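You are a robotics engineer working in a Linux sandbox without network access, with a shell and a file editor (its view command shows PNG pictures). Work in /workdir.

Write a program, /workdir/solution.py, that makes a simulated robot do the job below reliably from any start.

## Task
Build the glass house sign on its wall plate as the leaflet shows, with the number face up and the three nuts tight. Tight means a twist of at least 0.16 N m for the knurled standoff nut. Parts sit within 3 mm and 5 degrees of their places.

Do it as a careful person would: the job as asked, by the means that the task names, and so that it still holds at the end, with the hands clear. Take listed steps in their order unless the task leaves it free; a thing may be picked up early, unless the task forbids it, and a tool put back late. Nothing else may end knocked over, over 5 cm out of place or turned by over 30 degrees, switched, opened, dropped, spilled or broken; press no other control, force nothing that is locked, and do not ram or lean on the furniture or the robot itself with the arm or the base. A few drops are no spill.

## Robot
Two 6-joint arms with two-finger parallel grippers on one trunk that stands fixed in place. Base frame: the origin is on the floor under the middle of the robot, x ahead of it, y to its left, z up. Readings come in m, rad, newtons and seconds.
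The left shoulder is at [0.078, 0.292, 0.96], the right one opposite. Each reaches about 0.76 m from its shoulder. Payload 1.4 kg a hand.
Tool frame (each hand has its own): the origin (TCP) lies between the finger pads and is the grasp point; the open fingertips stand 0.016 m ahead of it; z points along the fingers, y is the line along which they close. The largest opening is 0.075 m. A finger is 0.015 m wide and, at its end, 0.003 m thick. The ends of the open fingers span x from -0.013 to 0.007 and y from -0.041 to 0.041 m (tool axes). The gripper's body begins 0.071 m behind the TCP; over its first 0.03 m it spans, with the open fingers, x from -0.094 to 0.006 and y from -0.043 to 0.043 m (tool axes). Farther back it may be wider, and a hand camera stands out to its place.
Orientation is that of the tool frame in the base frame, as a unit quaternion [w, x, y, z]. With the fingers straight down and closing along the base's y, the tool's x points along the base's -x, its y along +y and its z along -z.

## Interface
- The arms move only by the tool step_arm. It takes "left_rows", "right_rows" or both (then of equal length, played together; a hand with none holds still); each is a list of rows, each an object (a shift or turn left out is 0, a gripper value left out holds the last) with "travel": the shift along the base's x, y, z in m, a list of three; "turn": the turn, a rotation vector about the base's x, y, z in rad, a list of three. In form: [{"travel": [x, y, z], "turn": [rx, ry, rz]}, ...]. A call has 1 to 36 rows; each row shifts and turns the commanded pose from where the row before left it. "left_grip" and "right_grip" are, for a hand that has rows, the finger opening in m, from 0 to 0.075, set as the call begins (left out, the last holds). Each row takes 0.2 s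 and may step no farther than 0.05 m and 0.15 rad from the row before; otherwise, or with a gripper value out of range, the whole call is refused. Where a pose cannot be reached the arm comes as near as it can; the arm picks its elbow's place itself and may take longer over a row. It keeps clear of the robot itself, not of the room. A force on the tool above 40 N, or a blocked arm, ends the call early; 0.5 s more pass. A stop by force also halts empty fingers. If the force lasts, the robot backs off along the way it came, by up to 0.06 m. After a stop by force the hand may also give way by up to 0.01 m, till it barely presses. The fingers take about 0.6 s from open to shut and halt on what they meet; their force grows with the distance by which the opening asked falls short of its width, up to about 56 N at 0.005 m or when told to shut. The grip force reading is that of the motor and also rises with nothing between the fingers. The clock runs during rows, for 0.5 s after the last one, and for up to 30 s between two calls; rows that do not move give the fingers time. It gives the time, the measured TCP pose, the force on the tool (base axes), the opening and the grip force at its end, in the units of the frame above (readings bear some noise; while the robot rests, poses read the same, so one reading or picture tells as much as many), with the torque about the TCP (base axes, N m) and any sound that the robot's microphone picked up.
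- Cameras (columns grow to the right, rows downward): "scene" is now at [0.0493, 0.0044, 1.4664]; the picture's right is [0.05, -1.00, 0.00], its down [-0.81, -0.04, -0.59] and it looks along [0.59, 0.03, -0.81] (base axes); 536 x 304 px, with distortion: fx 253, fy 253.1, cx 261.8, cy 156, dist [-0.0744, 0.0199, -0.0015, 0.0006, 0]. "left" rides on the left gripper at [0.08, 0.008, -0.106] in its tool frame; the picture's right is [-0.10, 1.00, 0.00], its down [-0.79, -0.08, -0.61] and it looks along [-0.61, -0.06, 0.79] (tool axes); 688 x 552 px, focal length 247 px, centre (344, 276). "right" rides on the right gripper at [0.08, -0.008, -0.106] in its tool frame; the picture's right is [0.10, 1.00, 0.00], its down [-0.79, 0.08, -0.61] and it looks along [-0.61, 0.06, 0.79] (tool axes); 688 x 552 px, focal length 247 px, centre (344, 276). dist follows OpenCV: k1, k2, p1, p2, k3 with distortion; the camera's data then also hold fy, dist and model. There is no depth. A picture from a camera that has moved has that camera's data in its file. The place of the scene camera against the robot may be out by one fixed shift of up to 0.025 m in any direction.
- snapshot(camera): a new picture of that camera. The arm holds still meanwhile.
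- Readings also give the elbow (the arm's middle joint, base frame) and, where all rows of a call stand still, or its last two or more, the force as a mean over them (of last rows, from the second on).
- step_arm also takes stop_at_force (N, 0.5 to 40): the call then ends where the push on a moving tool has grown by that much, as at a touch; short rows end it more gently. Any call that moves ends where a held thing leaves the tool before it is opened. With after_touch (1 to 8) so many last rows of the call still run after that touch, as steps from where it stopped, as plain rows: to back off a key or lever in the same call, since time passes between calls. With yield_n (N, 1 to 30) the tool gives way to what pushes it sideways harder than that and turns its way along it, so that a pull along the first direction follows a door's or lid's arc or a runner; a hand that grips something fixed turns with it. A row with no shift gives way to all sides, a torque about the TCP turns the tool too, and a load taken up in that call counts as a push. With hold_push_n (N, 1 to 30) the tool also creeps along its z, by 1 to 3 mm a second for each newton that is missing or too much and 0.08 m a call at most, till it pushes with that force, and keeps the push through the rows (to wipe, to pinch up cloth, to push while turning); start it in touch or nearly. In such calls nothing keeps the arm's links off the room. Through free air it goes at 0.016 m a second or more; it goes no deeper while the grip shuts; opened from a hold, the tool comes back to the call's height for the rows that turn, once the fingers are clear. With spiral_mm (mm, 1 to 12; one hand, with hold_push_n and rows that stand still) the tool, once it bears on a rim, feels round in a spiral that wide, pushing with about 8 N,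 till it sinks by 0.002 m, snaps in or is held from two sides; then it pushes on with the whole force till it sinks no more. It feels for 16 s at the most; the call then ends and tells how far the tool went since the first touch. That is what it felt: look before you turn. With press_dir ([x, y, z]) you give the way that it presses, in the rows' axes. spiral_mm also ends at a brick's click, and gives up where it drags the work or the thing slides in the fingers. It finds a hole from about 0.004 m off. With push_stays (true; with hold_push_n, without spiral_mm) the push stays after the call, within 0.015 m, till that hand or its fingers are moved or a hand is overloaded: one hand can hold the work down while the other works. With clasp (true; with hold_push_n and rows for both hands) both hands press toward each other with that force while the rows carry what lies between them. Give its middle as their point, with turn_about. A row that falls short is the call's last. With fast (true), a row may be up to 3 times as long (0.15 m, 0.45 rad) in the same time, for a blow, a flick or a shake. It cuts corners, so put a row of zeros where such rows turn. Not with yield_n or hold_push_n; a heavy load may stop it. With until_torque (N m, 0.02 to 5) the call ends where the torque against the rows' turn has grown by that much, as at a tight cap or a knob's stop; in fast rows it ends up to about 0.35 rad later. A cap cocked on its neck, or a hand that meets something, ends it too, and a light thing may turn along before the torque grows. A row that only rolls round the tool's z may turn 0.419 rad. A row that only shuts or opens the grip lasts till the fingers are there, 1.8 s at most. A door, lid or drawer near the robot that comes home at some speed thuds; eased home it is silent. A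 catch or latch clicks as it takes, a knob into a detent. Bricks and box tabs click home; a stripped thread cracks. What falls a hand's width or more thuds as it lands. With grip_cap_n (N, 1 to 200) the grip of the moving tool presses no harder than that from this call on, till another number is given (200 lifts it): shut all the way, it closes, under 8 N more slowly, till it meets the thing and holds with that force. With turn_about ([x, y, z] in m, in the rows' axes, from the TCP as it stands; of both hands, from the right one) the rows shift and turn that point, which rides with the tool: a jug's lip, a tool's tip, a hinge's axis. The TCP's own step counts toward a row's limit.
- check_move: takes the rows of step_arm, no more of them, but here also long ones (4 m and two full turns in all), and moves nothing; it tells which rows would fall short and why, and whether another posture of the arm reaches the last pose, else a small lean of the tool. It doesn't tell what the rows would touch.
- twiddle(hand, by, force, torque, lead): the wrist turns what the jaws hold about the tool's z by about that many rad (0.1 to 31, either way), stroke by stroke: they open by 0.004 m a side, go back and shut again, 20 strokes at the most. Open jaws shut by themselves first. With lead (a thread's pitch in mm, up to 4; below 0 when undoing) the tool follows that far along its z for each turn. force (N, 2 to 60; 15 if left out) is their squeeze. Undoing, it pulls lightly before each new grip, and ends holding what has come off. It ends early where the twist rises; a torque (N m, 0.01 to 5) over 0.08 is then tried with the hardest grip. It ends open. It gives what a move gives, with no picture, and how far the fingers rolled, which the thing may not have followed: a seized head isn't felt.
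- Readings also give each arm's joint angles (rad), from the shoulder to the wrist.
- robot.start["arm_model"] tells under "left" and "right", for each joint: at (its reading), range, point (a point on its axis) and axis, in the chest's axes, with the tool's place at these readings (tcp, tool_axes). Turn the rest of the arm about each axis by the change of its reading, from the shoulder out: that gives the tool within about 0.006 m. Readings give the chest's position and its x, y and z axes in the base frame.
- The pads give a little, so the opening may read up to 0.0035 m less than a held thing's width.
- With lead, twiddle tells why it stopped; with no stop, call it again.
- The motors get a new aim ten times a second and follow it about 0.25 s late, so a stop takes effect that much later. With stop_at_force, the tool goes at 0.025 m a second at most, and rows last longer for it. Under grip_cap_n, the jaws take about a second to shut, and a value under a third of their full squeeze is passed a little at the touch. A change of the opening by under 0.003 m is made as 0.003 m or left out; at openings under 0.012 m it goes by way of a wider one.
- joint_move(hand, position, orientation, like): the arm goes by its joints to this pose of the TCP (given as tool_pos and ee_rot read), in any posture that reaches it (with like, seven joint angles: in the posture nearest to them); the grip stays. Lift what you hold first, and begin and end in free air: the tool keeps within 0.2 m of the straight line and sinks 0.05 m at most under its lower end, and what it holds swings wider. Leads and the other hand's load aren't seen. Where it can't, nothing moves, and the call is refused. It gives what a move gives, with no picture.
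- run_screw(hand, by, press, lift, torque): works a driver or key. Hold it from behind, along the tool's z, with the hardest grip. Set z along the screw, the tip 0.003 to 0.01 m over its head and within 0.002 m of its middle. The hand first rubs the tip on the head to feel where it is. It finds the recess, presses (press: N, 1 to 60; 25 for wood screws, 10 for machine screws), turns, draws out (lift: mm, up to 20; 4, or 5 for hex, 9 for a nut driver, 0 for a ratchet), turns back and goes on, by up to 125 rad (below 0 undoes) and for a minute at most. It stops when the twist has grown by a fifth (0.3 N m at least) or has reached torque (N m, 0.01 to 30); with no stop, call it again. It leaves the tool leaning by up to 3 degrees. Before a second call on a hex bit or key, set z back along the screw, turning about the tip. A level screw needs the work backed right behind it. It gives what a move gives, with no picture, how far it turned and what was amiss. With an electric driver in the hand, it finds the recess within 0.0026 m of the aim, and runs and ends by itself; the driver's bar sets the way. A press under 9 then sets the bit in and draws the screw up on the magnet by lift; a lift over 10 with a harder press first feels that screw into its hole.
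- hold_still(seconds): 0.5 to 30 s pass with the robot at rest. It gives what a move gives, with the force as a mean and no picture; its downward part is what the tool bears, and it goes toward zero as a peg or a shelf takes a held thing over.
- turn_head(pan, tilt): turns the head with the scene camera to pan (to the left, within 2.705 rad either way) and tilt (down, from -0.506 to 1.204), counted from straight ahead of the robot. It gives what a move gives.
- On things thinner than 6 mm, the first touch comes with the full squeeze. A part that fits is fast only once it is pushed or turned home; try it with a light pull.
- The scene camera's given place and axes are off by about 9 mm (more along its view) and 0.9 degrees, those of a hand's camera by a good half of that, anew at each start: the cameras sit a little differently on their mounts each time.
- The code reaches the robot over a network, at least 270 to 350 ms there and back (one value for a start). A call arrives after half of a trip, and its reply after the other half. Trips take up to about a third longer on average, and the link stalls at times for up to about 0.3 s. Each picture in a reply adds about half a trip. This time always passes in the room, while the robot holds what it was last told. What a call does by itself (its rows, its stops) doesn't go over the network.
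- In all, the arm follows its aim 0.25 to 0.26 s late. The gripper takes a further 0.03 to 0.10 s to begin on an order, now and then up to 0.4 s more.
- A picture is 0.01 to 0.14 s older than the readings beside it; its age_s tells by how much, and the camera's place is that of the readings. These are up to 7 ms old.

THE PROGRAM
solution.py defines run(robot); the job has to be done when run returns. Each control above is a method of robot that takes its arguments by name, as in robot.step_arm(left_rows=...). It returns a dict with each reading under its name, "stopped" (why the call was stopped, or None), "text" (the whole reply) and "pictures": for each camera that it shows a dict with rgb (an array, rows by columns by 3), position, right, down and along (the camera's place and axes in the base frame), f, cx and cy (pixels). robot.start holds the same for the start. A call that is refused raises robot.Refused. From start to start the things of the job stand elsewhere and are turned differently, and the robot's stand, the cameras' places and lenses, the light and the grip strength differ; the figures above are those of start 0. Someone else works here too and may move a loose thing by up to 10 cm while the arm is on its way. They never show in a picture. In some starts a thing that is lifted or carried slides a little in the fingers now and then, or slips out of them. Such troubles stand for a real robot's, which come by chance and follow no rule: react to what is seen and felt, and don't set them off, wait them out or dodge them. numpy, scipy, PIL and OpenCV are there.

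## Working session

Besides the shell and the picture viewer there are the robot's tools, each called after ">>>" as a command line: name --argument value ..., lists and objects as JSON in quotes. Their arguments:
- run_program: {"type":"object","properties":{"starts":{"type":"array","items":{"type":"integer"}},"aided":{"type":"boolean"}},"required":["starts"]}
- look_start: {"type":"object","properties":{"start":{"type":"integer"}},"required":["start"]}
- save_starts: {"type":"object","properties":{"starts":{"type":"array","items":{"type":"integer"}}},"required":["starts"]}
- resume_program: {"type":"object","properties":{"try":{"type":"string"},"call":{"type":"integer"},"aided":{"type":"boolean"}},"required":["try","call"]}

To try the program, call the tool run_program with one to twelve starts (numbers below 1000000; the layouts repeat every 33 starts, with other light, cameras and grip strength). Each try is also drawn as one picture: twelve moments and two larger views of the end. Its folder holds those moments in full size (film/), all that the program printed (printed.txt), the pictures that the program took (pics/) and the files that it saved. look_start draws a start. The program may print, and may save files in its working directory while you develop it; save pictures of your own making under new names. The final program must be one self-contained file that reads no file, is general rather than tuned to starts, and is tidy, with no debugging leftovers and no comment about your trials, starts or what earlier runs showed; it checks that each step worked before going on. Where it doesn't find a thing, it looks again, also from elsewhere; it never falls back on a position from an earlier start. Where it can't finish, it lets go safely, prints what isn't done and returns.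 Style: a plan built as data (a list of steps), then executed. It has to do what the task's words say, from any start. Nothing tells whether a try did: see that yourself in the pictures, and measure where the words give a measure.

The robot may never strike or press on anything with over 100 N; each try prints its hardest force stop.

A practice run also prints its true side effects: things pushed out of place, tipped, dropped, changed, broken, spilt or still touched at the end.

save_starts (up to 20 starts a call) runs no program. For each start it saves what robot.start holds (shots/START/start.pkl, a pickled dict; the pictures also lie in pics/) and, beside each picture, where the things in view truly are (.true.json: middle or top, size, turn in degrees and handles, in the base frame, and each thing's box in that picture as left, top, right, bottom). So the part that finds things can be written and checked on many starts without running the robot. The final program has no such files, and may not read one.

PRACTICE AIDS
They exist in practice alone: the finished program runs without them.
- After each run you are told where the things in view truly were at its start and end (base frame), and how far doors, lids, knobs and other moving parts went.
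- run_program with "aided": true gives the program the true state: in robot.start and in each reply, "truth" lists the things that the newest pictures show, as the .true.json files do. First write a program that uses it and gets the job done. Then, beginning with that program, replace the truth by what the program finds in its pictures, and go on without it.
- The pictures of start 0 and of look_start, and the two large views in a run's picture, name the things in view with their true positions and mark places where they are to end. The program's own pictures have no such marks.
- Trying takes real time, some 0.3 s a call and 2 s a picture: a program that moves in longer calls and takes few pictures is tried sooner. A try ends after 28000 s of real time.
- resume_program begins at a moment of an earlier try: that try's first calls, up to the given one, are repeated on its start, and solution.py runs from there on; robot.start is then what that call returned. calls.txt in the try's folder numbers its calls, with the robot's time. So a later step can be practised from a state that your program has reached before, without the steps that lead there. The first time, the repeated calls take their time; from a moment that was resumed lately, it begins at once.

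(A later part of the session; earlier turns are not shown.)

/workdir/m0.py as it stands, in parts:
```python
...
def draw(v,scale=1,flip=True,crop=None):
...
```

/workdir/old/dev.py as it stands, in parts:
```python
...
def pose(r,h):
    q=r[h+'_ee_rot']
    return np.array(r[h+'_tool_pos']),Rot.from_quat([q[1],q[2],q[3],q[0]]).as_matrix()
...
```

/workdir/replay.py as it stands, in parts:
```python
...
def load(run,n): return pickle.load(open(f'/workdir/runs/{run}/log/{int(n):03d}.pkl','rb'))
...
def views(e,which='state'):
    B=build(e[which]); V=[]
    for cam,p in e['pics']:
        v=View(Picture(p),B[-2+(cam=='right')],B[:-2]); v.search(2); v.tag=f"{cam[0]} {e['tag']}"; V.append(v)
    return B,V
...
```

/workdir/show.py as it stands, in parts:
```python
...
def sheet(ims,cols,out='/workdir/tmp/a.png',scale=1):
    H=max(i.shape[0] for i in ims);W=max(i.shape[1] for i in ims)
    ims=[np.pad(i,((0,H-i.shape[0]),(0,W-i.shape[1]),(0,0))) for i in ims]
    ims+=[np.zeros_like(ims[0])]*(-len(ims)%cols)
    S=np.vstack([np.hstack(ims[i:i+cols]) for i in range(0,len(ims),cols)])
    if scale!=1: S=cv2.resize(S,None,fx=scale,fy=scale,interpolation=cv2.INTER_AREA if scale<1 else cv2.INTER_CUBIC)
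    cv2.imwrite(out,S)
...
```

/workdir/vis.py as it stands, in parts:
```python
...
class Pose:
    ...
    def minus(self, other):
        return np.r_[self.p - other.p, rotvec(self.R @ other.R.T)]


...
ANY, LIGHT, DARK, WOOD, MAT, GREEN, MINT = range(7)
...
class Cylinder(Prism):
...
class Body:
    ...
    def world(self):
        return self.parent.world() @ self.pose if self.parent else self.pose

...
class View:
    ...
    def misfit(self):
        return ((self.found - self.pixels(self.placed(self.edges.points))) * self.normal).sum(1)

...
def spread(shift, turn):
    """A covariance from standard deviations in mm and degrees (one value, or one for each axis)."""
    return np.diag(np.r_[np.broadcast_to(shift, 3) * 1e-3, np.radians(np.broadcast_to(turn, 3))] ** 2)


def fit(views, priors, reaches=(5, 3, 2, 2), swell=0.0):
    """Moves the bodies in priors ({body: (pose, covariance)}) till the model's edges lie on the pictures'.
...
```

```bash
cd /workdir && cut -c1-200 runs/015_start1/dev.txt | grep -v "^look" | head -210
```

```text
## 0 find_board
board [ 0.495  -0.0046  0.7588] [ 0.2661  1.3169 -0.3268] [0.2, 0.21, 0.25, 0.3, 0.33, 0.34, 0.34, 0.49, 0.62]
=== 00: calls 0 sim None real 4 cpu 3 move 0 pic 0/0
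## 1 calibrate
mount left [-2.9 -1.5 -0.9 ; 0.3 0.2 0.3] 0.95
mount right [6.4 0.7 -2.7 ; 0.1 0.2 -0.0] 0.97
=== 01: calls 9 sim 11.2 real 29 cpu 3 move 15 pic 10/6
## 2 survey
=== 02: calls 15 sim 19.2 real 48 cpu 5 move 24 pic 18/10
## 3 slip_on long 0
plan long 0 left 45 -18 -32 0.063
  settle left [-0.3 2.1 -6.9] [2.2 0.1 -0.3] [1.0 -1.2 1.1]
  grasp miss [-0.9 1.1 -1.1] true [-130  206   14] y0 t0 opening 0.0186 15.6
  watch right 85 0.25 0 55
  feed [-1.3 -0.1 6.1] pressed 0.0 seen 0.92 true [ 49   0 144] y-14 t0
  feed [0.7 0.6 3.3] pressed 0.0 seen 0.89 true [ 51   1 141] y-14 t0
  feed [1.1 0.2 -1.5] pressed 1.4 seen 0.92 true [ 51   1 136] y-14 t1
  feed [-0.6 -0.9 -1.2] pressed 0.0 seen 0.86 true [ 49   0 136] y-14 t1
  feed [-0.9 0.3 -0.6] pressed 0.0 seen 0.92 true [ 49   1 137] y-14 t0
  feed [0.0 -0.3 0.9] pressed 5.2 seen 0.91 true [ 50   0 138] y-14 t0
  feed [1.2 -0.3 1.7] pressed 6.6 seen 0.91 true [ 51   0 139] y-14 t1
  feed [-0.0 0.2 0.8] pressed 0.0 seen 0.88 true [ 50   1 138] y-14 t0
  feed [0.4 -0.1 -0.4] pressed 2.5 seen 0.89 true [ 51   0 137] y-14 t1
  feed [0.7 -0.1 -0.3] pressed 3.7 seen 0.89 true [ 51   0 137] y-14 t1
  feed [-0.2 0.4 -3.0] pressed 1.9 seen 0.92 true [ 50   1 134] y-14 t1
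  low [0.5 -0.3 63.5]
  done [-0.1 -0.5 55.4] 0.7373737373737373 true [50  0 70] y-20 t0 true [13  0 87] y-90 t0 [0.0 0.4 0.4 ; 0.0 -0.1 -0.0]
=== 03: calls 62 sim 73.4 real 251 cpu 12 move 156 pic 82/38
## 4 slip_on long 1
plan long 1 left 45 -9 -32 0.063
  settle left [-2.9 0.8 -7.8] [0.4 -1.0 -1.0]
  grasp miss [-1.1 1.2 0.3] true [-130  259   14] y-1 t0 opening 0.0182 14.3
  watch right 85 0.25 0 55
  feed [-0.5 0.6 5.8] pressed 0.0 seen 0.95 true [-26  44 143] y-25 t0
  feed [-0.1 -0.7 -3.7] pressed 0.0 seen 0.97 true [-25  43 134] y-25 t1
  low [0.0 -1.2 62.4]
  done [0.1 -0.4 55.6] 0.8350515463917526 true [-25  43  70] y-24 t0 true [13  0 87] y-90 t0 [-0.5 -0.3 0.3 ; 0.0 -0.1 -0.1]
=== 04: calls 81 sim 103.5 real 393 cpu 15 move 274 pic 104/48
## 5 slip_on long 2
plan long 2 left 45 1 -40 0.063
  settle left [-1.5 0.3 -5.9] [0.4 -0.7 -1.4]
  grasp miss [-1.8 0.3 -0.2] true [-130  310   14] y1 t0 opening 0.0179 10.4
  watch right 85 0.25 0 55
  feed [-1.7 2.1 3.3] pressed 0.0 seen 0.91 true [-26 -41 140] y-40 t1
  feed [-1.0 -0.1 4.1] pressed 0.0 seen 0.92 true [-26 -43 141] y-40 t0
  feed [-1.0 -0.1 4.0] pressed 0.0 seen 0.91 true [-26 -43 141] y-40 t0
  feed [0.2 -0.6 -0.6] pressed 2.7 seen 0.92 true [-25 -44 136] y-40 t0
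  feed [0.8 -0.3 -1.1] pressed 3.1 seen 0.86 true [-24 -44 136] y-40 t0
  feed [-0.4 -0.4 -3.7] pressed 2.0 seen 0.86 true [-25 -44 133] y-41 t0
  low [-0.4 -0.3 65.3]
  done [-0.2 -0.4 55.4] 0.8686868686868687 true [-25 -43  70] y-41 t0 true [13  0 87] y-90 t0 [-0.4 0.9 0.4 ; 0.0 -0.2 -0.2]
=== 05: calls 112 sim 144.1 real 551 cpu 19 move 387 pic 144/66
## 6 lay_disc green
plan green left -45 -100 -90 0.0
  settle left [-3.6 1.0 -2.3] [-1.1 1.9 -1.1]
  settle left [0.7 2.2 3.6] [1.1 2.2 0.9] [0.6 1.1 0.8]
  at [19.1 234.5 59.5 ; -0.0 0.2 -0.0] true [ 20 235  62] y-90 t0 bias [ 0.12  0.19 -0.06 -0.07 -0.02  0.01] tau [0. 0. 0. 0. 0. 0.] plate [-0.4 0.9 0.4 ; 0.0 -0.2 -0.2]
  up [18.7 234.5 97.6 ; -0.2 0.8 0.0] true [ 19 235 100] y-90 t1 bias [ 0.12  0.29  0.09  0.23 -0.02  0.01] tau [ 0.      0.6944  0.2976  0.1228  0.0059 -0.1624] plate [-0.4 0.9 0.4 ; 0.0 -0.2 -0.2]
  watch right 85 0.22 0 45
  over [2.0 0.3 152.2 ; 0.2 -0.0 0.3] true [  1  -1 154] y-90 t0 bias [ 0.12  0.34 -0.13  0.54 -0.   -0.03] tau [ 0.      0.8475  0.5109  0.3065  0.0007 -0.1623] plate [-0.4 0.9 0.4 ; 0.0 -0.2 -0.2]
  feed [1.9 -0.4 4.5] [1.9 -0.4 5.1] [1.9 -0.4 4.7] pressed 0.0 seen 0.91 true [  2  -1 131] y-90 t0
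  feed [1.5 0.1 6.4] [1.3 -0.2 6.1] [1.7 -0.2 6.0] pressed 0.0 seen 0.91 true [  1  -1 132] y-90 t0
  feed [-1.1 1.2 3.0] [-1.4 0.7 2.8] [-0.8 0.7 2.7] pressed 0.0 seen 0.91 true [ -2   0 129] y-90 t0
  feed [-0.8 1.1 1.6] [-1.1 0.6 1.7] [-0.4 0.6 1.7] pressed 0.0 seen 0.92 true [ -1   0 128] y-90 t0
  feed [-0.1 -0.2 -4.7] [-0.2 -0.3 -4.2] [-0.0 -0.3 -4.1] pressed 0.0 seen 0.90 true [ -1  -1 122] y-90 t0
  low [-0.6 -0.4 90.8 ; 0.2 0.5 -0.5] true [-1 -1 94] y-91 t0 bias [ 0.16 -0.   -0.35  1.48  0.09 -0.42] tau [ 0.      0.8437  0.4473  0.3016  0.0011 -0.1623] plate [-0.0 0.2 0.5 ; 0.0 -0.2 0.0]
  low [1.1 0.4 88.8 ; 0.2 0.7 0.2] true [ 1  0 92] y-90 t0 bias [ 0.15 -0.13 -0.41  1.69  0.09 -0.42] tau [ 0.      0.8453  0.4471  0.3028  0.0021 -0.1624] plate [-0.3 0.2 0.5 ; 0.0 -0.2 0.1]
  low [1.0 0.0 87.2 ; 0.2 0.8 -0.0] true [ 1  0 91] y-91 t0 bias [ 0.09 -0.26 -0.57  2.02 -0.12 -0.42] tau [ 0.      0.8457  0.4458  0.301   0.0019 -0.1624] plate [-0.2 0.3 0.5 ; -0.0 -0.1 0.1]
   !! 201.4 ['left hand out of reach, approached as far as the arm can: row 1 (row 1: joint 4 at its end (1 is at the shoulder); short by 0.006 m and 0.0 rad)']
  low [1.0 -0.0 87.1 ; 0.3 0.8 0.3] true [ 1  0 91] y-91 t0 bias [ 0.09 -0.26 -0.57  2.02 -0.12 -0.42] tau [ 0.      0.8459  0.446   0.3011  0.0018 -0.1624] plate [-0.3 0.3 0.5 ; -0.0 -0.1 0.2]
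  low [0.3 0.0 85.0 ; 0.8 0.9 -0.6] true [ 0  0 89] y-91 t1 bias [ 0.09 -0.48 -0.53  1.35 -0.27 -0.32] tau [ 0.      0.8443  0.4447  0.2989  0.004  -0.1623] plate [-0.3 0.2 0.5 ; -0.0 -0.1 0.1]
   !! 207.5 ['left hand out of reach, approached as far as the arm can: row 2 (row 2: joint 4 at its end (1 is at the shoulder); short by 0.006 m and 0.017 rad)']
  down [0.4 0.6 83.5 ; 0.8 1.3 -0.0] true [ 0  0 87] y-91 t1 bias [ 0.09 -0.48 -0.53  1.35 -0.27 -0.32] tau [0. 0. 0. 0. 0. 0.] plate [-0.2 0.2 0.5 ; -0.0 -0.1 0.2]
  sprang [0.1 -0.0 4.1 ; -0.4 -1.1 0.0]
  settle left [-0.1 0.0 -4.1] [-0.1 0.2 -4.1] [-0.7 0.5 -1.1]
  out [0.4 1.2 5.7 ; -1.0 -1.3 0.3]
  done [2.4 1.8 83.4 ; -0.0 0.0 0.2] true [ 2  2 86] y-90 t0 bias [ 0.05 -0.16 -0.37 -1.64 -0.08  0.53] tau [0. 0. 0. 0. 0. 0.] plate [-0.1 0.1 0.5 ; -0.0 -0.1 0.0]
=== 06: calls 166 sim 215.5 real 823 cpu 34 move 568 pic 221/96
## 7 slip_on short 0
plan short 0 left 45 -40 -32 0.094
  settle left [2.6 -2.5 -7.7] [-0.7 0.7 -0.8]
  grasp miss [0.8 -1.0 0.5] true [-129   51    8] y-2 t0 opening 0.0179 11.7
  watch right 85 0.25 0 55
  feed [-1.5 2.1 1.3] pressed 0.0 seen 0.84 true [ 50   1 132] y6 t1
  feed [-0.5 1.4 3.9] pressed 0.0 seen 0.80 true [ 51   0 135] y6 t1
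  feed [1.0 -0.3 1.5] pressed 0.0 seen 0.92 true [ 51   0 133] y6 t1
  feed [0.2 -1.1 2.5] pressed 0.0 seen 0.92 true [ 50  -1 134] y6 t1
  feed [-0.9 -1.1 1.8] pressed 0.0 seen 0.91 true [ 49  -1 133] y5 t1
  feed [-0.5 1.4 5.4] pressed 0.0 seen 0.79 true [ 51   0 136] y6 t1
  feed [2.8 -0.4 6.2] pressed 0.0 seen 0.85 true [ 53   0 137] y6 t1
  feed [0.5 0.4 2.0] pressed 0.0 seen 0.91 true [ 51   0 133] y6 t1
  feed [0.0 0.4 -1.1] pressed 2.1 seen 0.89 true [ 50   1 130] y6 t1
  feed [0.3 -0.0 -0.7] pressed 2.8 seen 0.91 true [ 50   0 131] y6 t1
  feed [0.3 -0.0 -1.5] pressed 3.4 seen 0.89 true [ 50   0 130] y6 t1
  feed [0.3 -0.1 -1.6] pressed 3.8 seen 0.89 true [ 50   0 130] y6 t1
  feed [0.7 -0.6 -1.6] pressed 4.6 seen 0.94 true [ 51   0 130] y6 t1
  feed [0.4 -0.4 -2.4] pressed 4.5 seen 0.92 true [ 50   0 129] y6 t1
  feed [-0.1 -0.1 -3.6] pressed 4.2 seen 0.91 true [ 50   0 128] y6 t1
  low [0.2 0.7 97.9]
  done [0.4 0.4 88.6] 0.9583333333333334 true [50  0 97] y6 t0 true [13  0 87] y-90 t0 [-0.3 -0.2 0.3 ; -0.1 -0.0 -0.1]
=== 07: calls 224 sim 278.8 real 1039 cpu 42 move 702 pic 295/132
## 8 slip_on short 1
plan short 1 left 45 -33 -32 0.094
  settle left [1.9 -1.2 -7.6] [2.5 -1.5 -0.8] [-1.1 0.6 -1.1]
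  grasp miss [1.7 -0.9 1.0] true [-130  102    8] y0 t0 opening 0.0179 11.2
  watch right 85 0.25 0 55
  feed [0.6 1.0 0.8] pressed 0.0 seen 0.89 true [-24  44 132] y1 t0
  feed [0.6 1.0 4.4] pressed 0.0 seen 0.91 true [-24  44 136] y1 t0
  feed [0.2 1.2 5.9] pressed 0.0 seen 0.87 true [-25  44 137] y1 t0
  feed [-0.1 0.3 5.0] pressed 0.0 seen 0.89 true [-25  43 136] y1 t1
  feed [0.1 0.0 -1.6] pressed 2.1 seen 0.89 true [-24  43 130] y1 t1
  feed [-0.7 -0.4 -3.1] pressed 1.9 seen 0.87 true [-25  43 128] y1 t1
  low [-1.5 -0.5 95.9]
  done [-0.3 -0.2 88.6] 0.9577464788732394 true [-25  43  97] y1 t0 true [13  0 87] y-90 t0 [-0.6 -0.1 0.5 ; 0.1 0.1 -0.1]
=== 08: calls 256 sim 317.4 real 1167 cpu 47 move 793 pic 328/150
## 9 slip_on short 2
plan short 2 left 45 -26 -40 0.094
  settle left [2.1 -1.9 -9.3] [2.9 -2.8 -0.2] [-0.4 -0.6 -0.9]
  grasp miss [0.2 0.1 1.0] true [-130  153    8] y1 t0 opening 0.0179 15.0
  watch right 85 0.25 0 55
  feed [1.0 -2.0 6.5] pressed 0.0 seen 0.81 true [-23 -46 138] y-13 t2
  feed [0.6 -0.6 -0.1] pressed 0.0 seen 0.88 true [-24 -44 131] y-13 t2
  feed [0.6 -0.0 -2.4] pressed 1.6 seen 0.87 true [-24 -43 129] y-13 t1
  feed [0.3 0.6 -3.4] pressed 0.9 seen 0.88 true [-25 -43 128] y-13 t1
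  low [1.1 1.8 92.5]
  done [0.1 0.2 88.3] 0.9583333333333334 true [-25 -43  97] y-12 t0 true [13  0 87] y-90 t0 [-0.9 0.8 0.5 ; -0.1 0.1 -0.3]
=== 09: calls 282 sim 352.4 real 1301 cpu 50 move 888 pic 363/164
## 10 lay_disc clear
plan clear right 65 60 90 0.04
  trials 0.48 0.56
  settle right [0.1 -0.6 -0.0]
  settle right [2.3 -1.9 3.0] [0.1 -1.4 -2.5] [-0.2 -0.5 0.9]
  at [20.9 -235.5 59.2 ; 0.1 -0.1 -0.8] true [  20 -235   62] y-90 t0 bias [-0.14 -0.1   0.52 -0.23 -0.03  0.3 ] tau [0. 0. 0. 0. 0. 0.] plate [-0.7 0.7 0.5 ; -0.1 0.1 -0.3]
  up [21.0 -235.3 98.4 ; -0.1 -0.2 -0.9] true [  19 -235  102] y-90 t0 bias [-0.14 -0.5   0.86  0.76 -0.03 -0.68] tau [ 0.      1.0035  0.3789 -0.005   0.0097 -0.2615] plate [-0.6 0.7 0.5 ; -0.1 0.1 -
  watch left 85 0.22 0 45
  over [2.4 0.1 154.2 ; 0.2 0.2 0.2] true [  3   2 156] y-89 t1 bias [-0.14 -0.19  0.14  1.   -0.03 -0.42] tau [ 0.      1.2066  0.6644  0.285  -0.0028 -0.2612] plate [-0.6 0.7 0.5 ; -0.1 0.1 -0.3]
  trials 0.48 0.68
  feed [0.7 -1.9 6.3] [1.0 -1.4 6.8] [0.4 -1.4 6.9] pressed 0.0 seen 0.76 true [  1  -2 132] y-89 t0
  feed [1.1 -1.7 3.4] [1.4 -1.3 3.2] [0.9 -1.3 3.1] pressed 0.0 seen 0.76 true [  2  -2 129] y-89 t0
  feed [0.1 -0.4 2.4] [0.1 -0.4 2.5] [0.1 -0.4 2.5] pressed 0.0 seen 0.75 true [  1  -1 128] y-89 t0
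  feed [-0.9 -0.2 -3.4] [-1.1 -0.5 -2.9] [-0.8 -0.5 -2.9] pressed 0.2 seen 0.77 true [  0  -1 123] y-89 t0
  feed [-0.6 1.4 -6.1] [-0.8 1.0 -6.3] [-0.3 1.0 -6.3] pressed 1.1 seen 0.78 true [  0   1 120] y-88 t0
  low [-0.9 1.0 112.3 ; 0.2 -0.6 0.2] true [  0   1 115] y-89 t1 bias [-0.11 -0.33  0.24  1.26 -0.06 -0.42] tau [ 0.      1.1973  0.6045  0.2851 -0.0166 -0.2613] plate [-0.5 -0.2 0.6 ; -0.0 0.0 -0.2]
  low [-0.8 0.8 110.0 ; 0.1 -0.4 0.1] true [  0   1 113] y-89 t0 bias [-0.08 -0.36  0.25  1.15 -0.06 -0.48] tau [ 0.      1.1973  0.6032  0.2859 -0.0122 -0.2614] plate [-0.5 -0.1 0.5 ; -0.0 0.0 -0.1]
  low [-0.1 -0.0 105.4 ; -0.1 0.1 -0.0] true [  1   0 108] y-89 t0 bias [-0.08 -0.29  0.29  1.05 -0.06 -0.48] tau [ 0.      1.1958  0.598   0.2849 -0.0076 -0.2612] plate [-0.5 -0.1 0.5 ; -0.0 0.0 -0.1
  down [-0.6 -0.4 105.0 ; 0.1 -0.5 -0.1] true [  0   0 108] y-89 t0 bias [-0.08 -0.29  0.29  1.05 -0.06 -0.48] tau [0. 0. 0. 0. 0. 0.] plate [-0.5 -0.0 0.5 ; -0.0 0.0 -0.1]
  sprang [-0.0 -0.0 1.0 ; 0.3 0.2 0.0]
  settle right [0.0 0.0 -1.0]
  out [0.4 -0.7 4.4 ; 0.5 -0.7 0.0]
  done [-0.6 -0.3 104.7 ; 0.0 0.0 -0.2] true [  0   0 107] y-89 t0 bias [-0.13 -0.29  0.2   0.38 -0.12 -0.08] tau [0. 0. 0. 0. 0. 0.] plate [-0.5 -0.1 0.5 ; -0.0 0.0 -0.2]
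=== 10: calls 327 sim 417.5 real 1599 cpu 68 move 1102 pic 430/190
## 11 slip_on bush 0
plan bush 0 right 45 39 31 0.115
  settle right [-1.3 -0.9 -5.3] [-0.1 0.6 -0.2]
  grasp miss [0.3 -0.9 -0.2] true [-130  -50   13] y0 t0 opening 0.0194 15.5
  watch left 85 0.25 0 55
  feed [1.1 -2.6 9.1] pressed 0.0 seen 0.89 true [ 52  -2 137] y-8 t0
  feed [3.0 -1.0 5.2] pressed 0.0 seen 0.78 true [ 54   0 132] y-8 t1
  feed [1.6 0.4 2.2] pressed 0.0 seen 0.68 true [ 52   0 130] y-7 t1
  feed [0.3 1.2 -0.4] pressed 0.0 seen 0.75 true [ 51   1 127] y-7 t0
  feed [-2.9 -0.9 -0.3] pressed 0.0 seen 0.74 true [ 50   0 127] y-7 t0
  feed [-1.5 -0.5 1.7] pressed 0.0 seen 0.76 true [ 51   1 129] y-7 t0
  feed [0.5 0.6 4.7] pressed 0.0 seen 0.77 true [ 53   2 132] y-7 t0
  feed [3.0 1.9 0.9] pressed 5.1 seen 0.84 true [ 54   2 129] y-7 t1
  feed [3.7 2.2 -0.1] pressed 5.2 seen 0.79 true [ 54   2 128] y-7 t1
  feed [-2.0 -1.2 7.0] pressed 0.0 seen 0.84 true [ 50   0 135] y-7 t0
  feed [0.8 1.0 5.2] pressed 0.0 seen 0.79 true [ 53   2 133] y-7 t1
  feed [-0.1 0.2 2.0] pressed 0.0 seen 0.69 true [ 52   1 130] y-7 t1
  feed [3.1 2.1 -0.3] pressed 2.7 seen 0.75 true [ 54   2 128] y-7 t1
  trials 0.50 0.52
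  feed [4.6 3.1 -0.5] pressed 3.7 seen 0.78 true [ 55   3 128] y-7 t1
  feed [-0.1 -0.8 9.1] pressed 0.0 seen 0.92 true [ 52   1 137] y-7 t1
  trials 0.50 0.50 0.50 0.50 0.50 0.50 0.50 0.50
  feed [-0.6 -0.3 3.1] pressed 6.2 seen 0.82 true [ 52   1 131] y-7 t1
  feed [2.4 1.5 -0.1] pressed 9.6 seen 0.78 true [ 54   2 128] y-7 t1
  feed [-2.2 -0.9 4.4] pressed 0.0 seen 0.84 true [ 50   0 132] y-7 t0
  trials 0.50 0.51
  feed [-0.7 -0.5 6.3] pressed 0.0 seen 0.89 true [ 51   1 134] y-7 t1
  trials 0.50 0.52
  feed [1.6 0.9 0.8] pressed 4.5 seen 0.76 true [ 54   2 129] y-7 t1
  feed [3.4 1.9 -0.3] pressed 4.5 seen 0.78 true [ 54   2 128] y-7 t1
  trials 0.49 0.51
  feed [3.7 2.1 -0.2] pressed 5.2 seen 0.92 true [ 54   2 128] y-7 t2
Traceback (most recent call last):
  File "solution.py", line 16, in run
    getattr(c, name)(*args)
    ~~~~~~~~~~~~~~~~^^^^^^^
  File "/workdir/job.py", line 199, in slip_on
    self.thread(arm, part, over, [(0 * X, stud)], 0.0014 if kind == "nut" else 0.0025)
    ~~~~~~~~~~~^^^^^^^^^^^^^^^^^^^^^^^^^^^^^^^^^^^^^^^^^^^^^^^^^^^^^^^^^^^^^^^^^^^^^^^
  File "/workdir/job.py", line 182, in thread
    raise Trouble(f"the {part.name} doesn't go over the stud")
cell.Trouble: the bush doesn't go over the stud
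```

```bash
cd /workdir && for s in 0 3 7; do echo "--- $s"; cut -c1-200 runs/015_start$s/dev.txt | tail -22; done
```

```text
--- 0
look#61 done | short [0.0 -0.2 -0.1 ; 0.0 0.0 -0.0] 0.86/0.88 | left [-0.2 0.0 0.3 ; 0.0 0.0 0.1] 0.91 | right [0.0 0.0 0.1 ; -0.0 -0.0 -0.0] 0.77
  done [0.0 -0.2 88.5] 0.8688524590163934 true [49  0 97] y7 t0 true [12  0 87] y-90 t0 [-0.1 -0.1 0.2 ; -0.1 -0.0 -0.1]
=== 07: calls 204 sim 249.1 real 1049 cpu 40 move 702 pic 306/116
## 8 slip_on short 1
plan short 1 left 45 -28 -28 0.094
look#62 hover | short [0.0 0.2 0.0 ; -0.0 0.0 0.0] 1.00 | left [1.1 1.7 0.5 ; -0.0 -0.1 0.4] 0.79
look#63 grasp | left [-0.7 -0.8 0.2 ; -0.0 -0.2 0.0] 0.76
  settle left [-1.3 2.4 -7.4] [0.8 0.3 -0.5]
  grasp miss [-1.0 0.5 -0.6] true [-130  102    8] y1 t0 opening 0.0181 11.8
  watch right 85 0.25 0 55
   !! 265.1 ['heard: thud', 'stopped in row 9 (left hand): the held thing left the tool; the commanded pose is now the measured one']
Traceback (most recent call last):
  File "solution.py", line 16, in run
    getattr(c, name)(*args)
    ~~~~~~~~~~~~~~~~^^^^^^^
  File "/workdir/job.py", line 198, in slip_on
    self.travel({arm: over(top + 0.018), other: watch}, {other: OPEN})
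    ~~~~~~~~~~~^^^^^^^^^^^^^^^^^^^^^^^^^^^^^^^^^^^^^^^^^^^^^^^^^^^^^^^
  File "/workdir/cell.py", line 168, in travel
    raise Trouble("a hand was stopped on its way")
cell.Trouble: a hand was stopped on its way

--- 3
look#77 feed | short [-0.1 0.0 0.1 ; -0.0 0.1 0.0] 0.93/0.81 | left [0.6 -0.3 -2.4 ; 0.0 0.0 0.0] 0.76 | right [-0.0 0.1 0.1 ; 0.0 -0.0 0.0] 0.80
  feed [0.3 -0.2 -0.2] pressed 0.0 seen 0.89 
look#78 feed | short [0.2 0.1 -0.5 ; 0.0 -0.0 -0.0] 0.90/0.88 | left [-1.0 1.5 -2.2 ; 0.4 0.4 0.1] 0.81 | right [0.0 0.0 0.0 ; -0.0 -0.0 0.0] 0.81
  feed [0.4 -0.5 2.3] pressed 8.2 seen 0.89 
unreachable [ 0.5765 -0.1301  0.9127] [0.7276 1.2741 0.2443 0.7049 1.5852 0.0121]
Traceback (most recent call last):
  File "solution.py", line 16, in run
    getattr(c, name)(*args)
    ~~~~~~~~~~~~~~~~^^^^^^^
  File "/workdir/job.py", line 199, in slip_on
    self.thread(arm, part, over, [(0 * X, stud)], 0.0014 if kind == "nut" else 0.0025)
    ~~~~~~~~~~~^^^^^^^^^^^^^^^^^^^^^^^^^^^^^^^^^^^^^^^^^^^^^^^^^^^^^^^^^^^^^^^^^^^^^^^
  File "/workdir/job.py", line 179, in thread
    self.move(arm, straight(arm.tool.pose, shifted(arm.tool.pose, 0.015 * Z)), gain=0.7)
    ~~~~~~~~~^^^^^^^^^^^^^^^^^^^^^^^^^^^^^^^^^^^^^^^^^^^^^^^^^^^^^^^^^^^^^^^^^^^^^^^^^^^
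  File "/workdir/cell.py", line 118, in move
    aims = [arm.aim] * pause + arm.aims(self.route(arm, poses), pace)
                                        ~~~~~~~~~~^^^^^^^^^^^^
  File "/workdir/cell.py", line 112, in route
    raise Trouble(f"the {arm.side} hand can't reach {np.round(pose.p, 2)}")
cell.Trouble: the left hand can't reach [ 0.58 -0.13  0.91]

--- 7
look#60 feed | short [-0.0 -0.0 -0.1 ; 0.0 0.1 -0.0] 0.86/1.00 | left [0.1 0.2 0.3 ; -0.0 -0.0 0.1] 0.86 | right [0.2 -0.1 -0.2 ; -0.0 -0.1 0.0] 0.84
  feed [-0.6 0.7 5.7] pressed 0.0 seen 0.91 true [-26  44 137] y-1 t0
look#61 feed | short [-0.2 -0.0 0.4 ; 0.0 -0.2 -0.0] 0.89/0.84 | left [-0.0 0.3 0.1 ; 0.1 -0.0 -0.0] 0.85 | right [-0.0 0.0 -0.1 ; -0.0 -0.0 0.0] 0.84
  feed [0.7 -0.5 -4.9] pressed 0.0 seen 0.87 true [-25  43 127] y-1 t0
  low [0.7 -0.4 94.4]
look#62 done | short [0.4 -0.4 -0.3 ; 0.0 0.0 -0.0] 1.00/0.88 | left [0.2 0.2 -0.8 ; 0.0 0.0 0.1] 0.84 | right [-0.0 0.1 -0.0 ; -0.0 -0.0 0.0] 0.82
  done [0.4 -0.4 88.3] 0.9583333333333334 true [-25  43  97] y-1 t0 true [13  0 87] y-90 t0 [-0.2 0.2 0.3 ; 0.0 -0.1 -0.0]
=== 08: calls 203 sim 263.8 real 877 cpu 37 move 595 pic 244/116
## 9 slip_on short 2
plan short 2 left 45 -17 -34 0.094
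look#63 hover | short [-0.0 0.0 0.0 ; 0.0 0.0 0.0] -1.00 | left [-0.3 -0.9 0.4 ; 0.0 0.0 0.1] 0.79
Traceback (most recent call last):
  File "solution.py", line 16, in run
    getattr(c, name)(*args)
    ~~~~~~~~~~~~~~~~^^^^^^^
  File "/workdir/job.py", line 190, in slip_on
    self.pick(arm, part, facing(take, pitch))
    ~~~~~~~~~^^^^^^^^^^^^^^^^^^^^^^^^^^^^^^^^
  File "/workdir/job.py", line 110, in pick
    raise Trouble(f"the {kind} is not where it was")
cell.Trouble: the short is not where it was
```

View /workdir/runs/015_start0/film.png

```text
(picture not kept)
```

```bash
cd /workdir && grep -n "^look" runs/015_start1/dev.txt | tail -32 | cut -c1-170; cat m0.py show.py
```

```text
244:look#100 disc low | clear [0.2 -0.1 0.1 ; 0.1 0.1 0.1] 0.39/0.86 | left [-0.1 -0.0 0.1 ; -0.0 -0.0 -0.0] 0.86 | right [0.7 0.1 -0.1 ; 0.0 -0.0 -0.2] 0.64
246:look#101 disc down | clear [-0.2 0.1 -0.1 ; -0.1 -0.1 -0.1] 0.41/0.88 | left [0.0 0.0 -0.0 ; 0.0 0.0 -0.0] 0.87 | right [-0.6 0.1 0.5 ; 0.1 0.1 0.1] 0.66
251:look#102 disc done | clear [0.0 0.1 0.0 ; 0.0 0.0 -0.1] 0.44/0.88 | left [-0.0 -0.0 -0.0 ; 0.0 0.0 -0.0] 0.87 | right [0.4 -0.3 0.4 ; -0.0 -0.0 -0.0] 0.56
256:look#103 hover | bush [-0.6 -0.8 0.0 ; 0.0 0.0 0.0] 0.97 | right [1.2 0.4 -0.4 ; -0.0 -0.2 -0.2] 0.77
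257:look#104 grasp | right [1.9 -1.4 -0.2 ; -0.1 -0.0 -0.3] 0.71
261:look#105 over | bush [0.1 0.0 0.0 ; 0.0 0.0 -0.0] 0.96/0.69 | left [-0.1 1.3 0.6 ; 0.1 0.0 -0.0] 0.84 | right [0.9 -0.4 -1.1 ; -0.1 0.1 -0.1] 0.64
262:look#106 feed | bush [-0.0 0.0 0.1 ; 0.0 0.2 -0.0] 0.96/-1.00 | left [0.1 0.0 0.1 ; 0.0 0.0 0.0] 0.85 | right [0.2 -0.1 0.2 ; -0.1 -0.2 -0.0] 0.58
264:look#107 feed | bush [-0.2 0.0 0.2 ; -0.0 -0.2 0.0] 0.81/-1.00 | left [-0.1 -0.0 -0.0 ; -0.0 0.0 0.0] 0.85 | right [1.0 0.6 0.1 ; 0.2 -0.2 -0.0] 0.53
266:look#108 feed | bush [-0.2 -0.0 0.3 ; -0.0 0.1 0.0] 0.69/0.67 | left [0.0 -0.0 0.0 ; 0.0 -0.0 0.0] 0.85 | right [-0.7 -0.2 -0.9 ; -0.2 0.2 0.1] 0.52
268:look#109 feed | bush [-0.2 -0.0 0.2 ; -0.0 -0.1 0.0] 0.72/-1.00 | left [-0.1 -0.0 0.0 ; 0.0 -0.0 -0.0] 0.84 | right [-0.2 0.6 -0.4 ; 0.1 0.1 0.0] 0.53
270:look#110 feed | bush [1.6 0.0 -2.2 ; 0.0 0.2 -0.0] 0.82/-1.00 | left [-0.0 0.0 -0.1 ; 0.0 0.0 -0.0] 0.84 | right [0.1 0.1 0.5 ; -0.0 -0.1 0.0] 0.54
272:look#111 feed | bush [-0.2 -0.0 0.2 ; 0.0 -0.1 -0.0] 0.85/-1.00 | left [-0.1 0.1 0.0 ; 0.0 0.0 0.0] 0.84 | right [-0.0 0.0 -0.1 ; -0.0 -0.0 0.0] 0.57
274:look#112 feed | bush [-0.1 0.0 0.1 ; 0.0 -0.1 -0.0] 0.81/0.67 | left [0.0 0.0 0.1 ; -0.0 -0.0 0.0] 0.85 | right [0.1 -0.1 0.5 ; 0.0 -0.0 0.0] 0.53
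276:look#113 feed | bush [-1.1 -0.0 1.6 ; -0.0 -0.1 0.0] 0.81/0.92 | left [-0.0 0.0 0.0 ; -0.0 -0.0 0.0] 0.86 | right [-0.0 0.0 -0.4 ; -0.0 0.0 0.0] 0.50
278:look#114 feed | bush [-0.1 0.0 0.2 ; -0.0 -0.1 0.0] 0.77/0.83 | left [-0.1 0.0 -0.0 ; 0.0 0.0 -0.0] 0.86 | right [-0.1 -0.1 -0.2 ; 0.0 0.1 0.0] 0.51
280:look#115 again | bush [0.8 -0.0 -1.1 ; -0.0 0.3 0.0] 0.96/-1.00 | left [-0.0 0.0 0.0 ; -0.0 0.0 0.0] 0.84 | right [0.2 -0.0 -0.8 ; -0.1 0.0 0.1] 0.61
281:look#116 feed | bush [0.7 0.0 -0.9 ; 0.0 0.3 -0.0] 0.86/-1.00 | left [0.0 0.0 0.1 ; -0.0 -0.0 0.0] 0.85 | right [-0.2 0.0 1.3 ; 0.2 0.0 -0.0] 0.55
283:look#117 feed | bush [-0.1 0.0 0.0 ; -0.0 0.0 0.0] 0.85/-1.00 | left [-0.1 0.0 -0.0 ; 0.0 0.0 -0.0] 0.84 | right [0.0 0.1 -0.6 ; -0.1 -0.0 0.1] 0.49
285:look#118 feed | bush [-0.1 0.0 0.2 ; 0.0 -0.0 -0.0] 0.70/0.67 | left [-0.0 0.0 0.0 ; 0.0 -0.0 -0.0] 0.85 | right [0.0 -0.3 -0.2 ; 0.0 0.1 -0.1] 0.48
287:look#119 feed | bush [-0.9 0.0 1.3 ; -0.0 -0.0 0.0] 0.77/-1.00 | left [-0.0 0.0 -0.0 ; -0.0 0.0 0.0] 0.85 | right [0.1 -0.0 0.8 ; 0.1 -0.1 -0.0] 0.51
290:look#120 feed | bush [-0.1 -0.0 0.3 ; -0.0 0.1 0.0] 0.81/-1.00 | left [-0.0 -0.0 0.0 ; 0.0 -0.0 -0.0] 0.85 | right [0.3 0.3 -0.3 ; 0.0 0.0 0.0] 0.52
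292:look#121 again | bush [0.7 -0.0 -1.1 ; -0.0 -0.0 0.0] 0.96/-1.00 | left [-0.1 -0.0 0.1 ; -0.0 0.0 -0.0] 0.84 | right [-0.1 -0.3 -0.9 ; -0.2 -0.0 0.0] 0.61
293:look#122 feed | bush [-0.2 -0.0 0.2 ; 0.0 -0.1 -0.0] 0.96/-1.00 | left [0.1 0.2 -0.0 ; 0.0 0.0 0.0] 0.85 | right [-0.2 -0.4 0.9 ; -0.0 -0.1 0.0] 0.56
296:look#123 feed | bush [0.8 0.1 -1.1 ; -0.0 0.1 0.0] 0.96/-1.00 | left [-0.0 0.1 0.0 ; 0.0 0.0 0.0] 0.84 | right [0.2 0.7 0.2 ; 0.1 -0.0 0.1] 0.48
298:look#124 feed | bush [-1.0 0.0 1.2 ; -0.0 -0.1 0.0] 0.85/-1.00 | left [-0.1 0.0 0.1 ; 0.0 0.0 0.0] 0.84 | right [0.0 -0.1 0.2 ; 0.1 0.0 -0.1] 0.50
300:look#125 again | bush [-0.0 -0.0 0.1 ; -0.0 0.2 0.0] 1.00/-1.00 | left [0.0 0.1 0.1 ; -0.0 0.0 0.0] 0.86 | right [-0.2 0.2 -1.2 ; -0.1 0.0 0.1] 0.62
301:look#126 feed | bush [0.8 0.0 -1.1 ; 0.0 0.2 -0.0] 0.93/-1.00 | left [-0.0 0.0 -0.0 ; 0.0 0.0 0.0] 0.86 | right [0.2 -0.4 0.6 ; 0.0 -0.0 -0.1] 0.51
304:look#127 feed | bush [-0.2 -0.1 0.1 ; -0.0 -0.1 0.0] 1.00/-1.00 | left [-0.0 0.0 -0.0 ; 0.0 0.0 0.0] 0.86 | right [-0.4 0.5 0.5 ; 0.1 0.0 0.1] 0.49
307:look#128 feed | bush [0.1 0.0 -0.0 ; 0.0 0.1 -0.0] 0.81/-1.00 | left [-0.0 -0.0 0.0 ; 0.0 0.0 -0.0] 0.86 | right [0.2 0.2 -0.1 ; 0.1 0.0 0.0] 0.50
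309:look#129 feed | bush [-1.1 -0.0 1.6 ; 0.0 0.1 -0.0] 0.76/0.83 | left [-0.0 0.0 -0.0 ; 0.0 0.0 0.0] 0.86 | right [0.1 -0.1 -0.0 ; -0.0 -0.0 -0.1] 0.50
312:look#130 feed | bush [-0.2 -0.1 0.2 ; -0.0 -0.1 0.0] 0.96/0.83 | left [0.0 -0.0 0.1 ; -0.0 -0.0 0.0] 0.86 | right [-0.2 0.2 0.2 ; -0.1 -0.0 0.1] 0.48
314:look#131 again | bush [0.9 -0.0 -1.1 ; 0.0 0.1 -0.0] 0.92/-1.00 | left [0.0 0.1 0.0 ; 0.0 0.0 0.0] 0.86 | right [0.0 -0.3 0.3 ; -0.0 -0.0 -0.0] 0.59
from vis import *
from show import *
def mount(h):
    s=1 if h=='left' else -1
    al=unit(np.array([-0.609,-0.060*s,0.791])); ri=unit(np.array([-0.098*s,0.995,0.])); ri=unit(ri-al*(ri@al))
    return Pose([0.0797,0.008*s,-0.106],np.c_[ri,np.cross(al,ri),al])
def box(lo,hi): return np.array([[x,y,z] for x in (lo[0],hi[0]) for y in (lo[1],hi[1]) for z in (lo[2],hi[2])])
def gripper(op,m=0.004):
    out=[Lump(box((-0.1,-0.05,-0.2),(0.012,0.05,-0.066)))]
    for s in (-1,1):
        pts=np.array([[0.007,0,0.018],[-0.013,0,0.018],[0.007,0.004,0.018],[-0.013,0.004,0.018],[0.01,0,-0.072],[0.01,0.034,-0.066],[-0.094,0,-0.072],[-0.094,0.03,-0.072]])
        pts[:,1]=s*(pts[:,1]+op/2)
        out.append(Lump((pts[:,None]+box([-m]*3,[m]*3)).reshape(-1,3)))
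    return out
def draw(v,scale=1,flip=True,crop=None):
    im=np.ascontiguousarray((v.picture.img[:,:,::-1]*255).astype('uint8'))
    if scale!=1: im=cv2.resize(im,None,fx=scale,fy=scale,interpolation=cv2.INTER_CUBIC)
    uv=v.pixels(v.placed(v.edges.points)); r=v.misfit()
    for p,w,e in zip(uv,v.weight,r):
        c=(0,255,0) if w>0.2 and abs(e)<0.6 else (0,255,255) if w>0.2 and abs(e)<1.2 else (0,0,255)
        x,y=np.round((p+0.5)*scale-0.5).astype(int)
        if 0<=y<im.shape[0] and 0<=x<im.shape[1]: im[y:y+1+(scale>1),x:x+1+(scale>1)]=c
    if crop is not None:
        c=np.round(v.pixels(np.array(crop[0]))*scale).astype(int); k=int(crop[1]*scale)
        im=np.pad(im,((k,k),(k,k),(0,0))); c=np.clip(c,0,[im.shape[1]-2*k,im.shape[0]-2*k]); im=im[c[1]:c[1]+2*k,c[0]:c[0]+2*k]
    return np.ascontiguousarray(im[::-1,::-1] if flip else im)
if __name__=='__main__':
    board=Body('board',Pose([0.6,0,0.76]))
    B=[]
    def add(name,p,shapes): b=Body(name,Pose(p),board,shapes); B.append(b); return b
    add('matfar',[0.14,0,0],[Marks(line([0,-.35,0],[0,.35,0],X,MAT))])
    add('matnear',[-0.18,0,-0.001],[Marks(line([0,-.35,0],[0,.35,0],-X,MAT))])
    for s in (-1,1):
        add('matside',[0,s*.35,0],[Marks(line([-.18,0,0],[.14,0,0],s*Y,MAT))])
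        add('post',[0.02,s*.235,0],[Cylinder(0.025,0,0.06,WOOD,top=False)])
    add('green',[0.02,.235,0.06],[Cylinder(0.0675,0,0.005,GREEN)])
    add('clear',[0.02,-.235,0.06],[Cylinder(0.0825,0,0.005,MINT)])
    hexa=[(0.055*np.cos(a),0.055*np.sin(a)) for a in np.radians(np.arange(6)*60+30)]
    add('nest',[0,0,0],[Block(hexa,0,0.05,WOOD,top=False)])
    tri=[(0.048*np.cos(a),0.048*np.sin(a)) for a in np.radians([0,120,240])]
    add('plate',[0,0,0.05],[Block(tri,0,0.004,ANY,rounding=0.017)])
    for t in tri: add('stud',[*t,0.054],[Cylinder(0.0025,0.002,0.068,LIGHT,top=False,bottom=False)])
    for i in range(3):
        add('long',[-.13,.206+.052*i,0],[Cylinder(0.009,0,0.028,LIGHT)])
        add('short',[-.13,.05+.052*i,0],[Cylinder(0.009,0,0.016,LIGHT)])
        add('bush',[-.13,-.05-.052*i,0],[Cylinder(0.010,0.013,0.017,LIGHT),Cylinder(0.007,0,0.013,WOOD,top=False)])
        add('nut',[-.13,-.206-.052*i,0],[Cylinder(0.011,0,0.0135,LIGHT,top=False),Cylinder(0.0095,0.0135,0.015,LIGHT,bottom=False)])
    V=[];pri={};ims=[]
    for e in pics('006'):
        if e['cam']=='scene': continue
        h=e['cam']; T=Pose(*dev.pose(e['r'],h)); T=Pose(T.p,rot(rotvec(T.R)))
        tool=Body('tool',T,None,gripper(e['r'][h+'_opening'])); cam=Body('cam',mount(h),tool)
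        v=View(Picture(e['pic']),cam,B+[tool])
        coarse_aim(v,tool,33)
        fit([v],{tool:(T,spread(15,4))},(12,8,6,4,3,2,2))
        d=tool.pose.minus(T); print(h,e['tag'],np.round(d[:3]*1e3,1),np.round(np.degrees(d[3:]),2),np.round(v.agreement(),2))
        ims.append(draw(v)); V.append(v); pri[tool]=(T,spread(15,4))
    sheet([ims[i] for i in (2,4,7,9,14,18)],3)
import pickle,cv2,numpy as np,sys
def pics(run):
    import glob
    return [e for e in pickle.load(open(glob.glob(f'/workdir/runs/{run}*/log.pkl')[0],'rb')) if e['kind']=='pic']
def sheet(ims,cols,out='/workdir/tmp/a.png',scale=1):
    H=max(i.shape[0] for i in ims);W=max(i.shape[1] for i in ims)
    ims=[np.pad(i,((0,H-i.shape[0]),(0,W-i.shape[1]),(0,0))) for i in ims]
    ims+=[np.zeros_like(ims[0])]*(-len(ims)%cols)
    S=np.vstack([np.hstack(ims[i:i+cols]) for i in range(0,len(ims),cols)])
    if scale!=1: S=cv2.resize(S,None,fx=scale,fy=scale,interpolation=cv2.INTER_AREA if scale<1 else cv2.INTER_CUBIC)
    cv2.imwrite(out,S)
def img(e,flip=True,label=True):
    im=e['pic']['rgb'][:,:,::-1]
    if flip and e['cam']!='scene': im=im[::-1,::-1]
    im=np.ascontiguousarray(im)
    if label: cv2.putText(im,e['cam']+' '+str(e['tag']),(5,20),0,0.6,(0,0,255),2)
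    return im
if __name__=='__main__':
    P=pics(sys.argv[1]); sel=sys.argv[4:]
    P=[e for e in P if not sel or any(str(e['tag']).startswith(s) for s in sel)]
    sheet([img(e) for e in P],int(sys.argv[2]),scale=float(sys.argv[3]))
```

```bash
cd /workdir && export OMP_NUM_THREADS=1 && python replay.py 015_start1 4 5 32 r 0 106 108 109 113 && python - <<'EOF'
import cv2
a=cv2.imread('/workdir/tmp/a.png'); print(a.shape)
EOF
```

```text
(640, 1280, 3)
```

View /workdir/tmp/a.png

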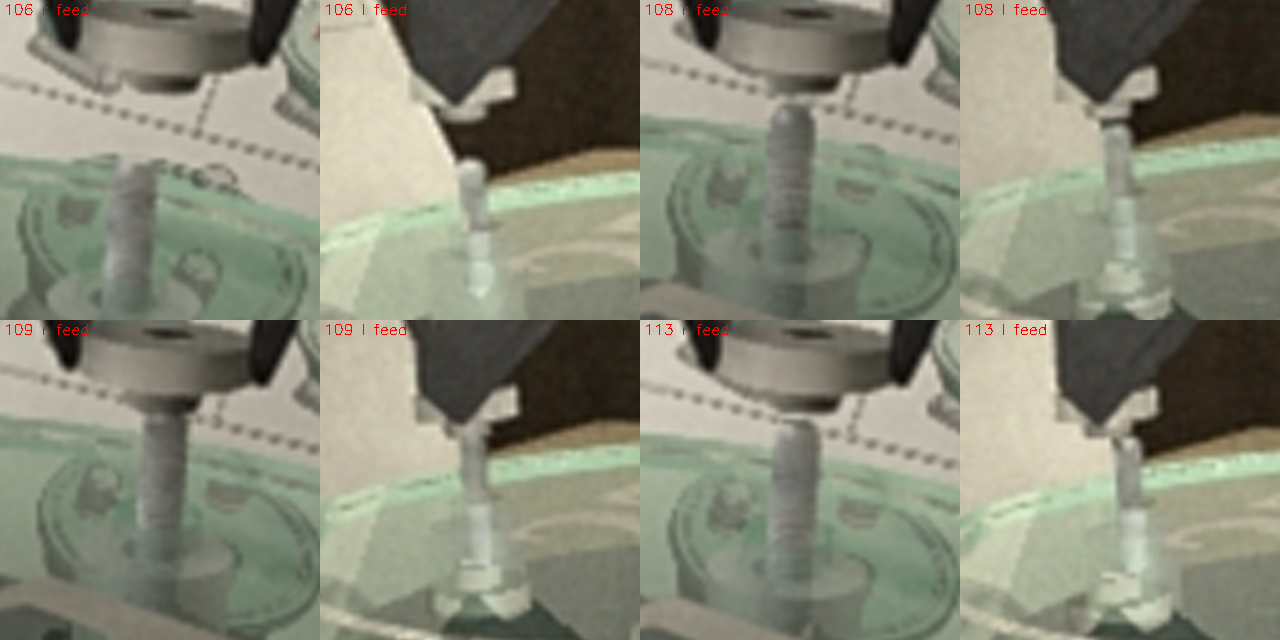

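```bash
cd /workdir && export OMP_NUM_THREADS=1 && cat > q5.py <<'EOF'
import sys
import kit
from replay import *
def shapes(rs,sh):
    return [Cylinder(0.0103,0,0.005,ANY),Cylinder(rs,-sh,0,ANY,top=False)]
ims=[]
for n in (106,107,115,122):
    e=load('015_start1',n)
    B,V=views(e)
    bush=[b for b in B if b.name=='bush' and b.parent.name=='right'][0]
    res=[]
    for rs in (0.0045,0.0048,0.0051,0.0054,0.0057):
      for sh in (0.003,0.0035,0.004,0.0045,0.005):
        p0=bush.pose; bush.shapes=shapes(rs,sh)
        fit(V,{bush:(p0,spread([2,0.3,2],[0.3,2,0.3]))},(4,3,2,2))
        r=np.concatenate([ (np.minimum(v.misfit()**2,1)*(v.weight>0.2)+(v.weight<=0.2))[np.array([b is bush for b in v.bodies])[v.owner]] for v in V])
        res.append((round(r.mean(),3),rs,sh,len(r),(bush.pose.minus(p0)[:3]*1e3).round(1))); bush.pose=p0
    res.sort(key=lambda r:r[0]); print(n,res[:4])
    bush.shapes=shapes(*res[0][1:3]); fit(V,{bush:(p0,spread([2,0.3,2],[0.3,2,0.3]))},(4,3,2,2))
    for v in V: ims.append(draw(v,7,crop=(bush.world().p,22)))
sheet(ims,4)
EOF
python q5.py
```

```text
106 [(np.float64(0.232), 0.0048, 0.0035, 51, array([-0.5,  0. ,  0.9])), (np.float64(0.246), 0.0045, 0.0035, 50, array([-0.7,  0. ,  1.2])), (np.float64(0.25), 0.0051, 0.0035, 52, array([-0.5,  0.1,  0.8])), (np.float64(0.255), 0.0054, 0.0035, 52, array([-0.6,  0. ,  1. ]))]
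107 [(np.float64(0.377), 0.0045, 0.004, 51, array([-0.7,  0. ,  0.9])), (np.float64(0.408), 0.0054, 0.0035, 51, array([-0.6,  0. ,  1. ])), (np.float64(0.417), 0.0048, 0.0035, 50, array([-0.5,  0.1,  1. ])), (np.float64(0.418), 0.0048, 0.004, 51, array([-0.6,  0. ,  0.8]))]
115 [(np.float64(0.207), 0.0051, 0.004, 52, array([-0.9,  0.1,  1.3])), (np.float64(0.209), 0.0048, 0.004, 54, array([ 0.5,  0. , -0.8])), (np.float64(0.215), 0.0045, 0.004, 53, array([ 0.3, -0. , -0.6])), (np.float64(0.246), 0.0048, 0.0035, 53, array([ 0.2,  0. , -0.3]))]
122 [(np.float64(0.188), 0.0048, 0.0035, 50, array([-1.1,  0. ,  1.7])), (np.float64(0.19), 0.0051, 0.0035, 51, array([-1.1,  0.1,  1.7])), (np.float64(0.202), 0.0045, 0.004, 52, array([-1. ,  0. ,  1.4])), (np.float64(0.211), 0.0045, 0.0035, 50, array([-1. , -0. ,  1.6]))]
```

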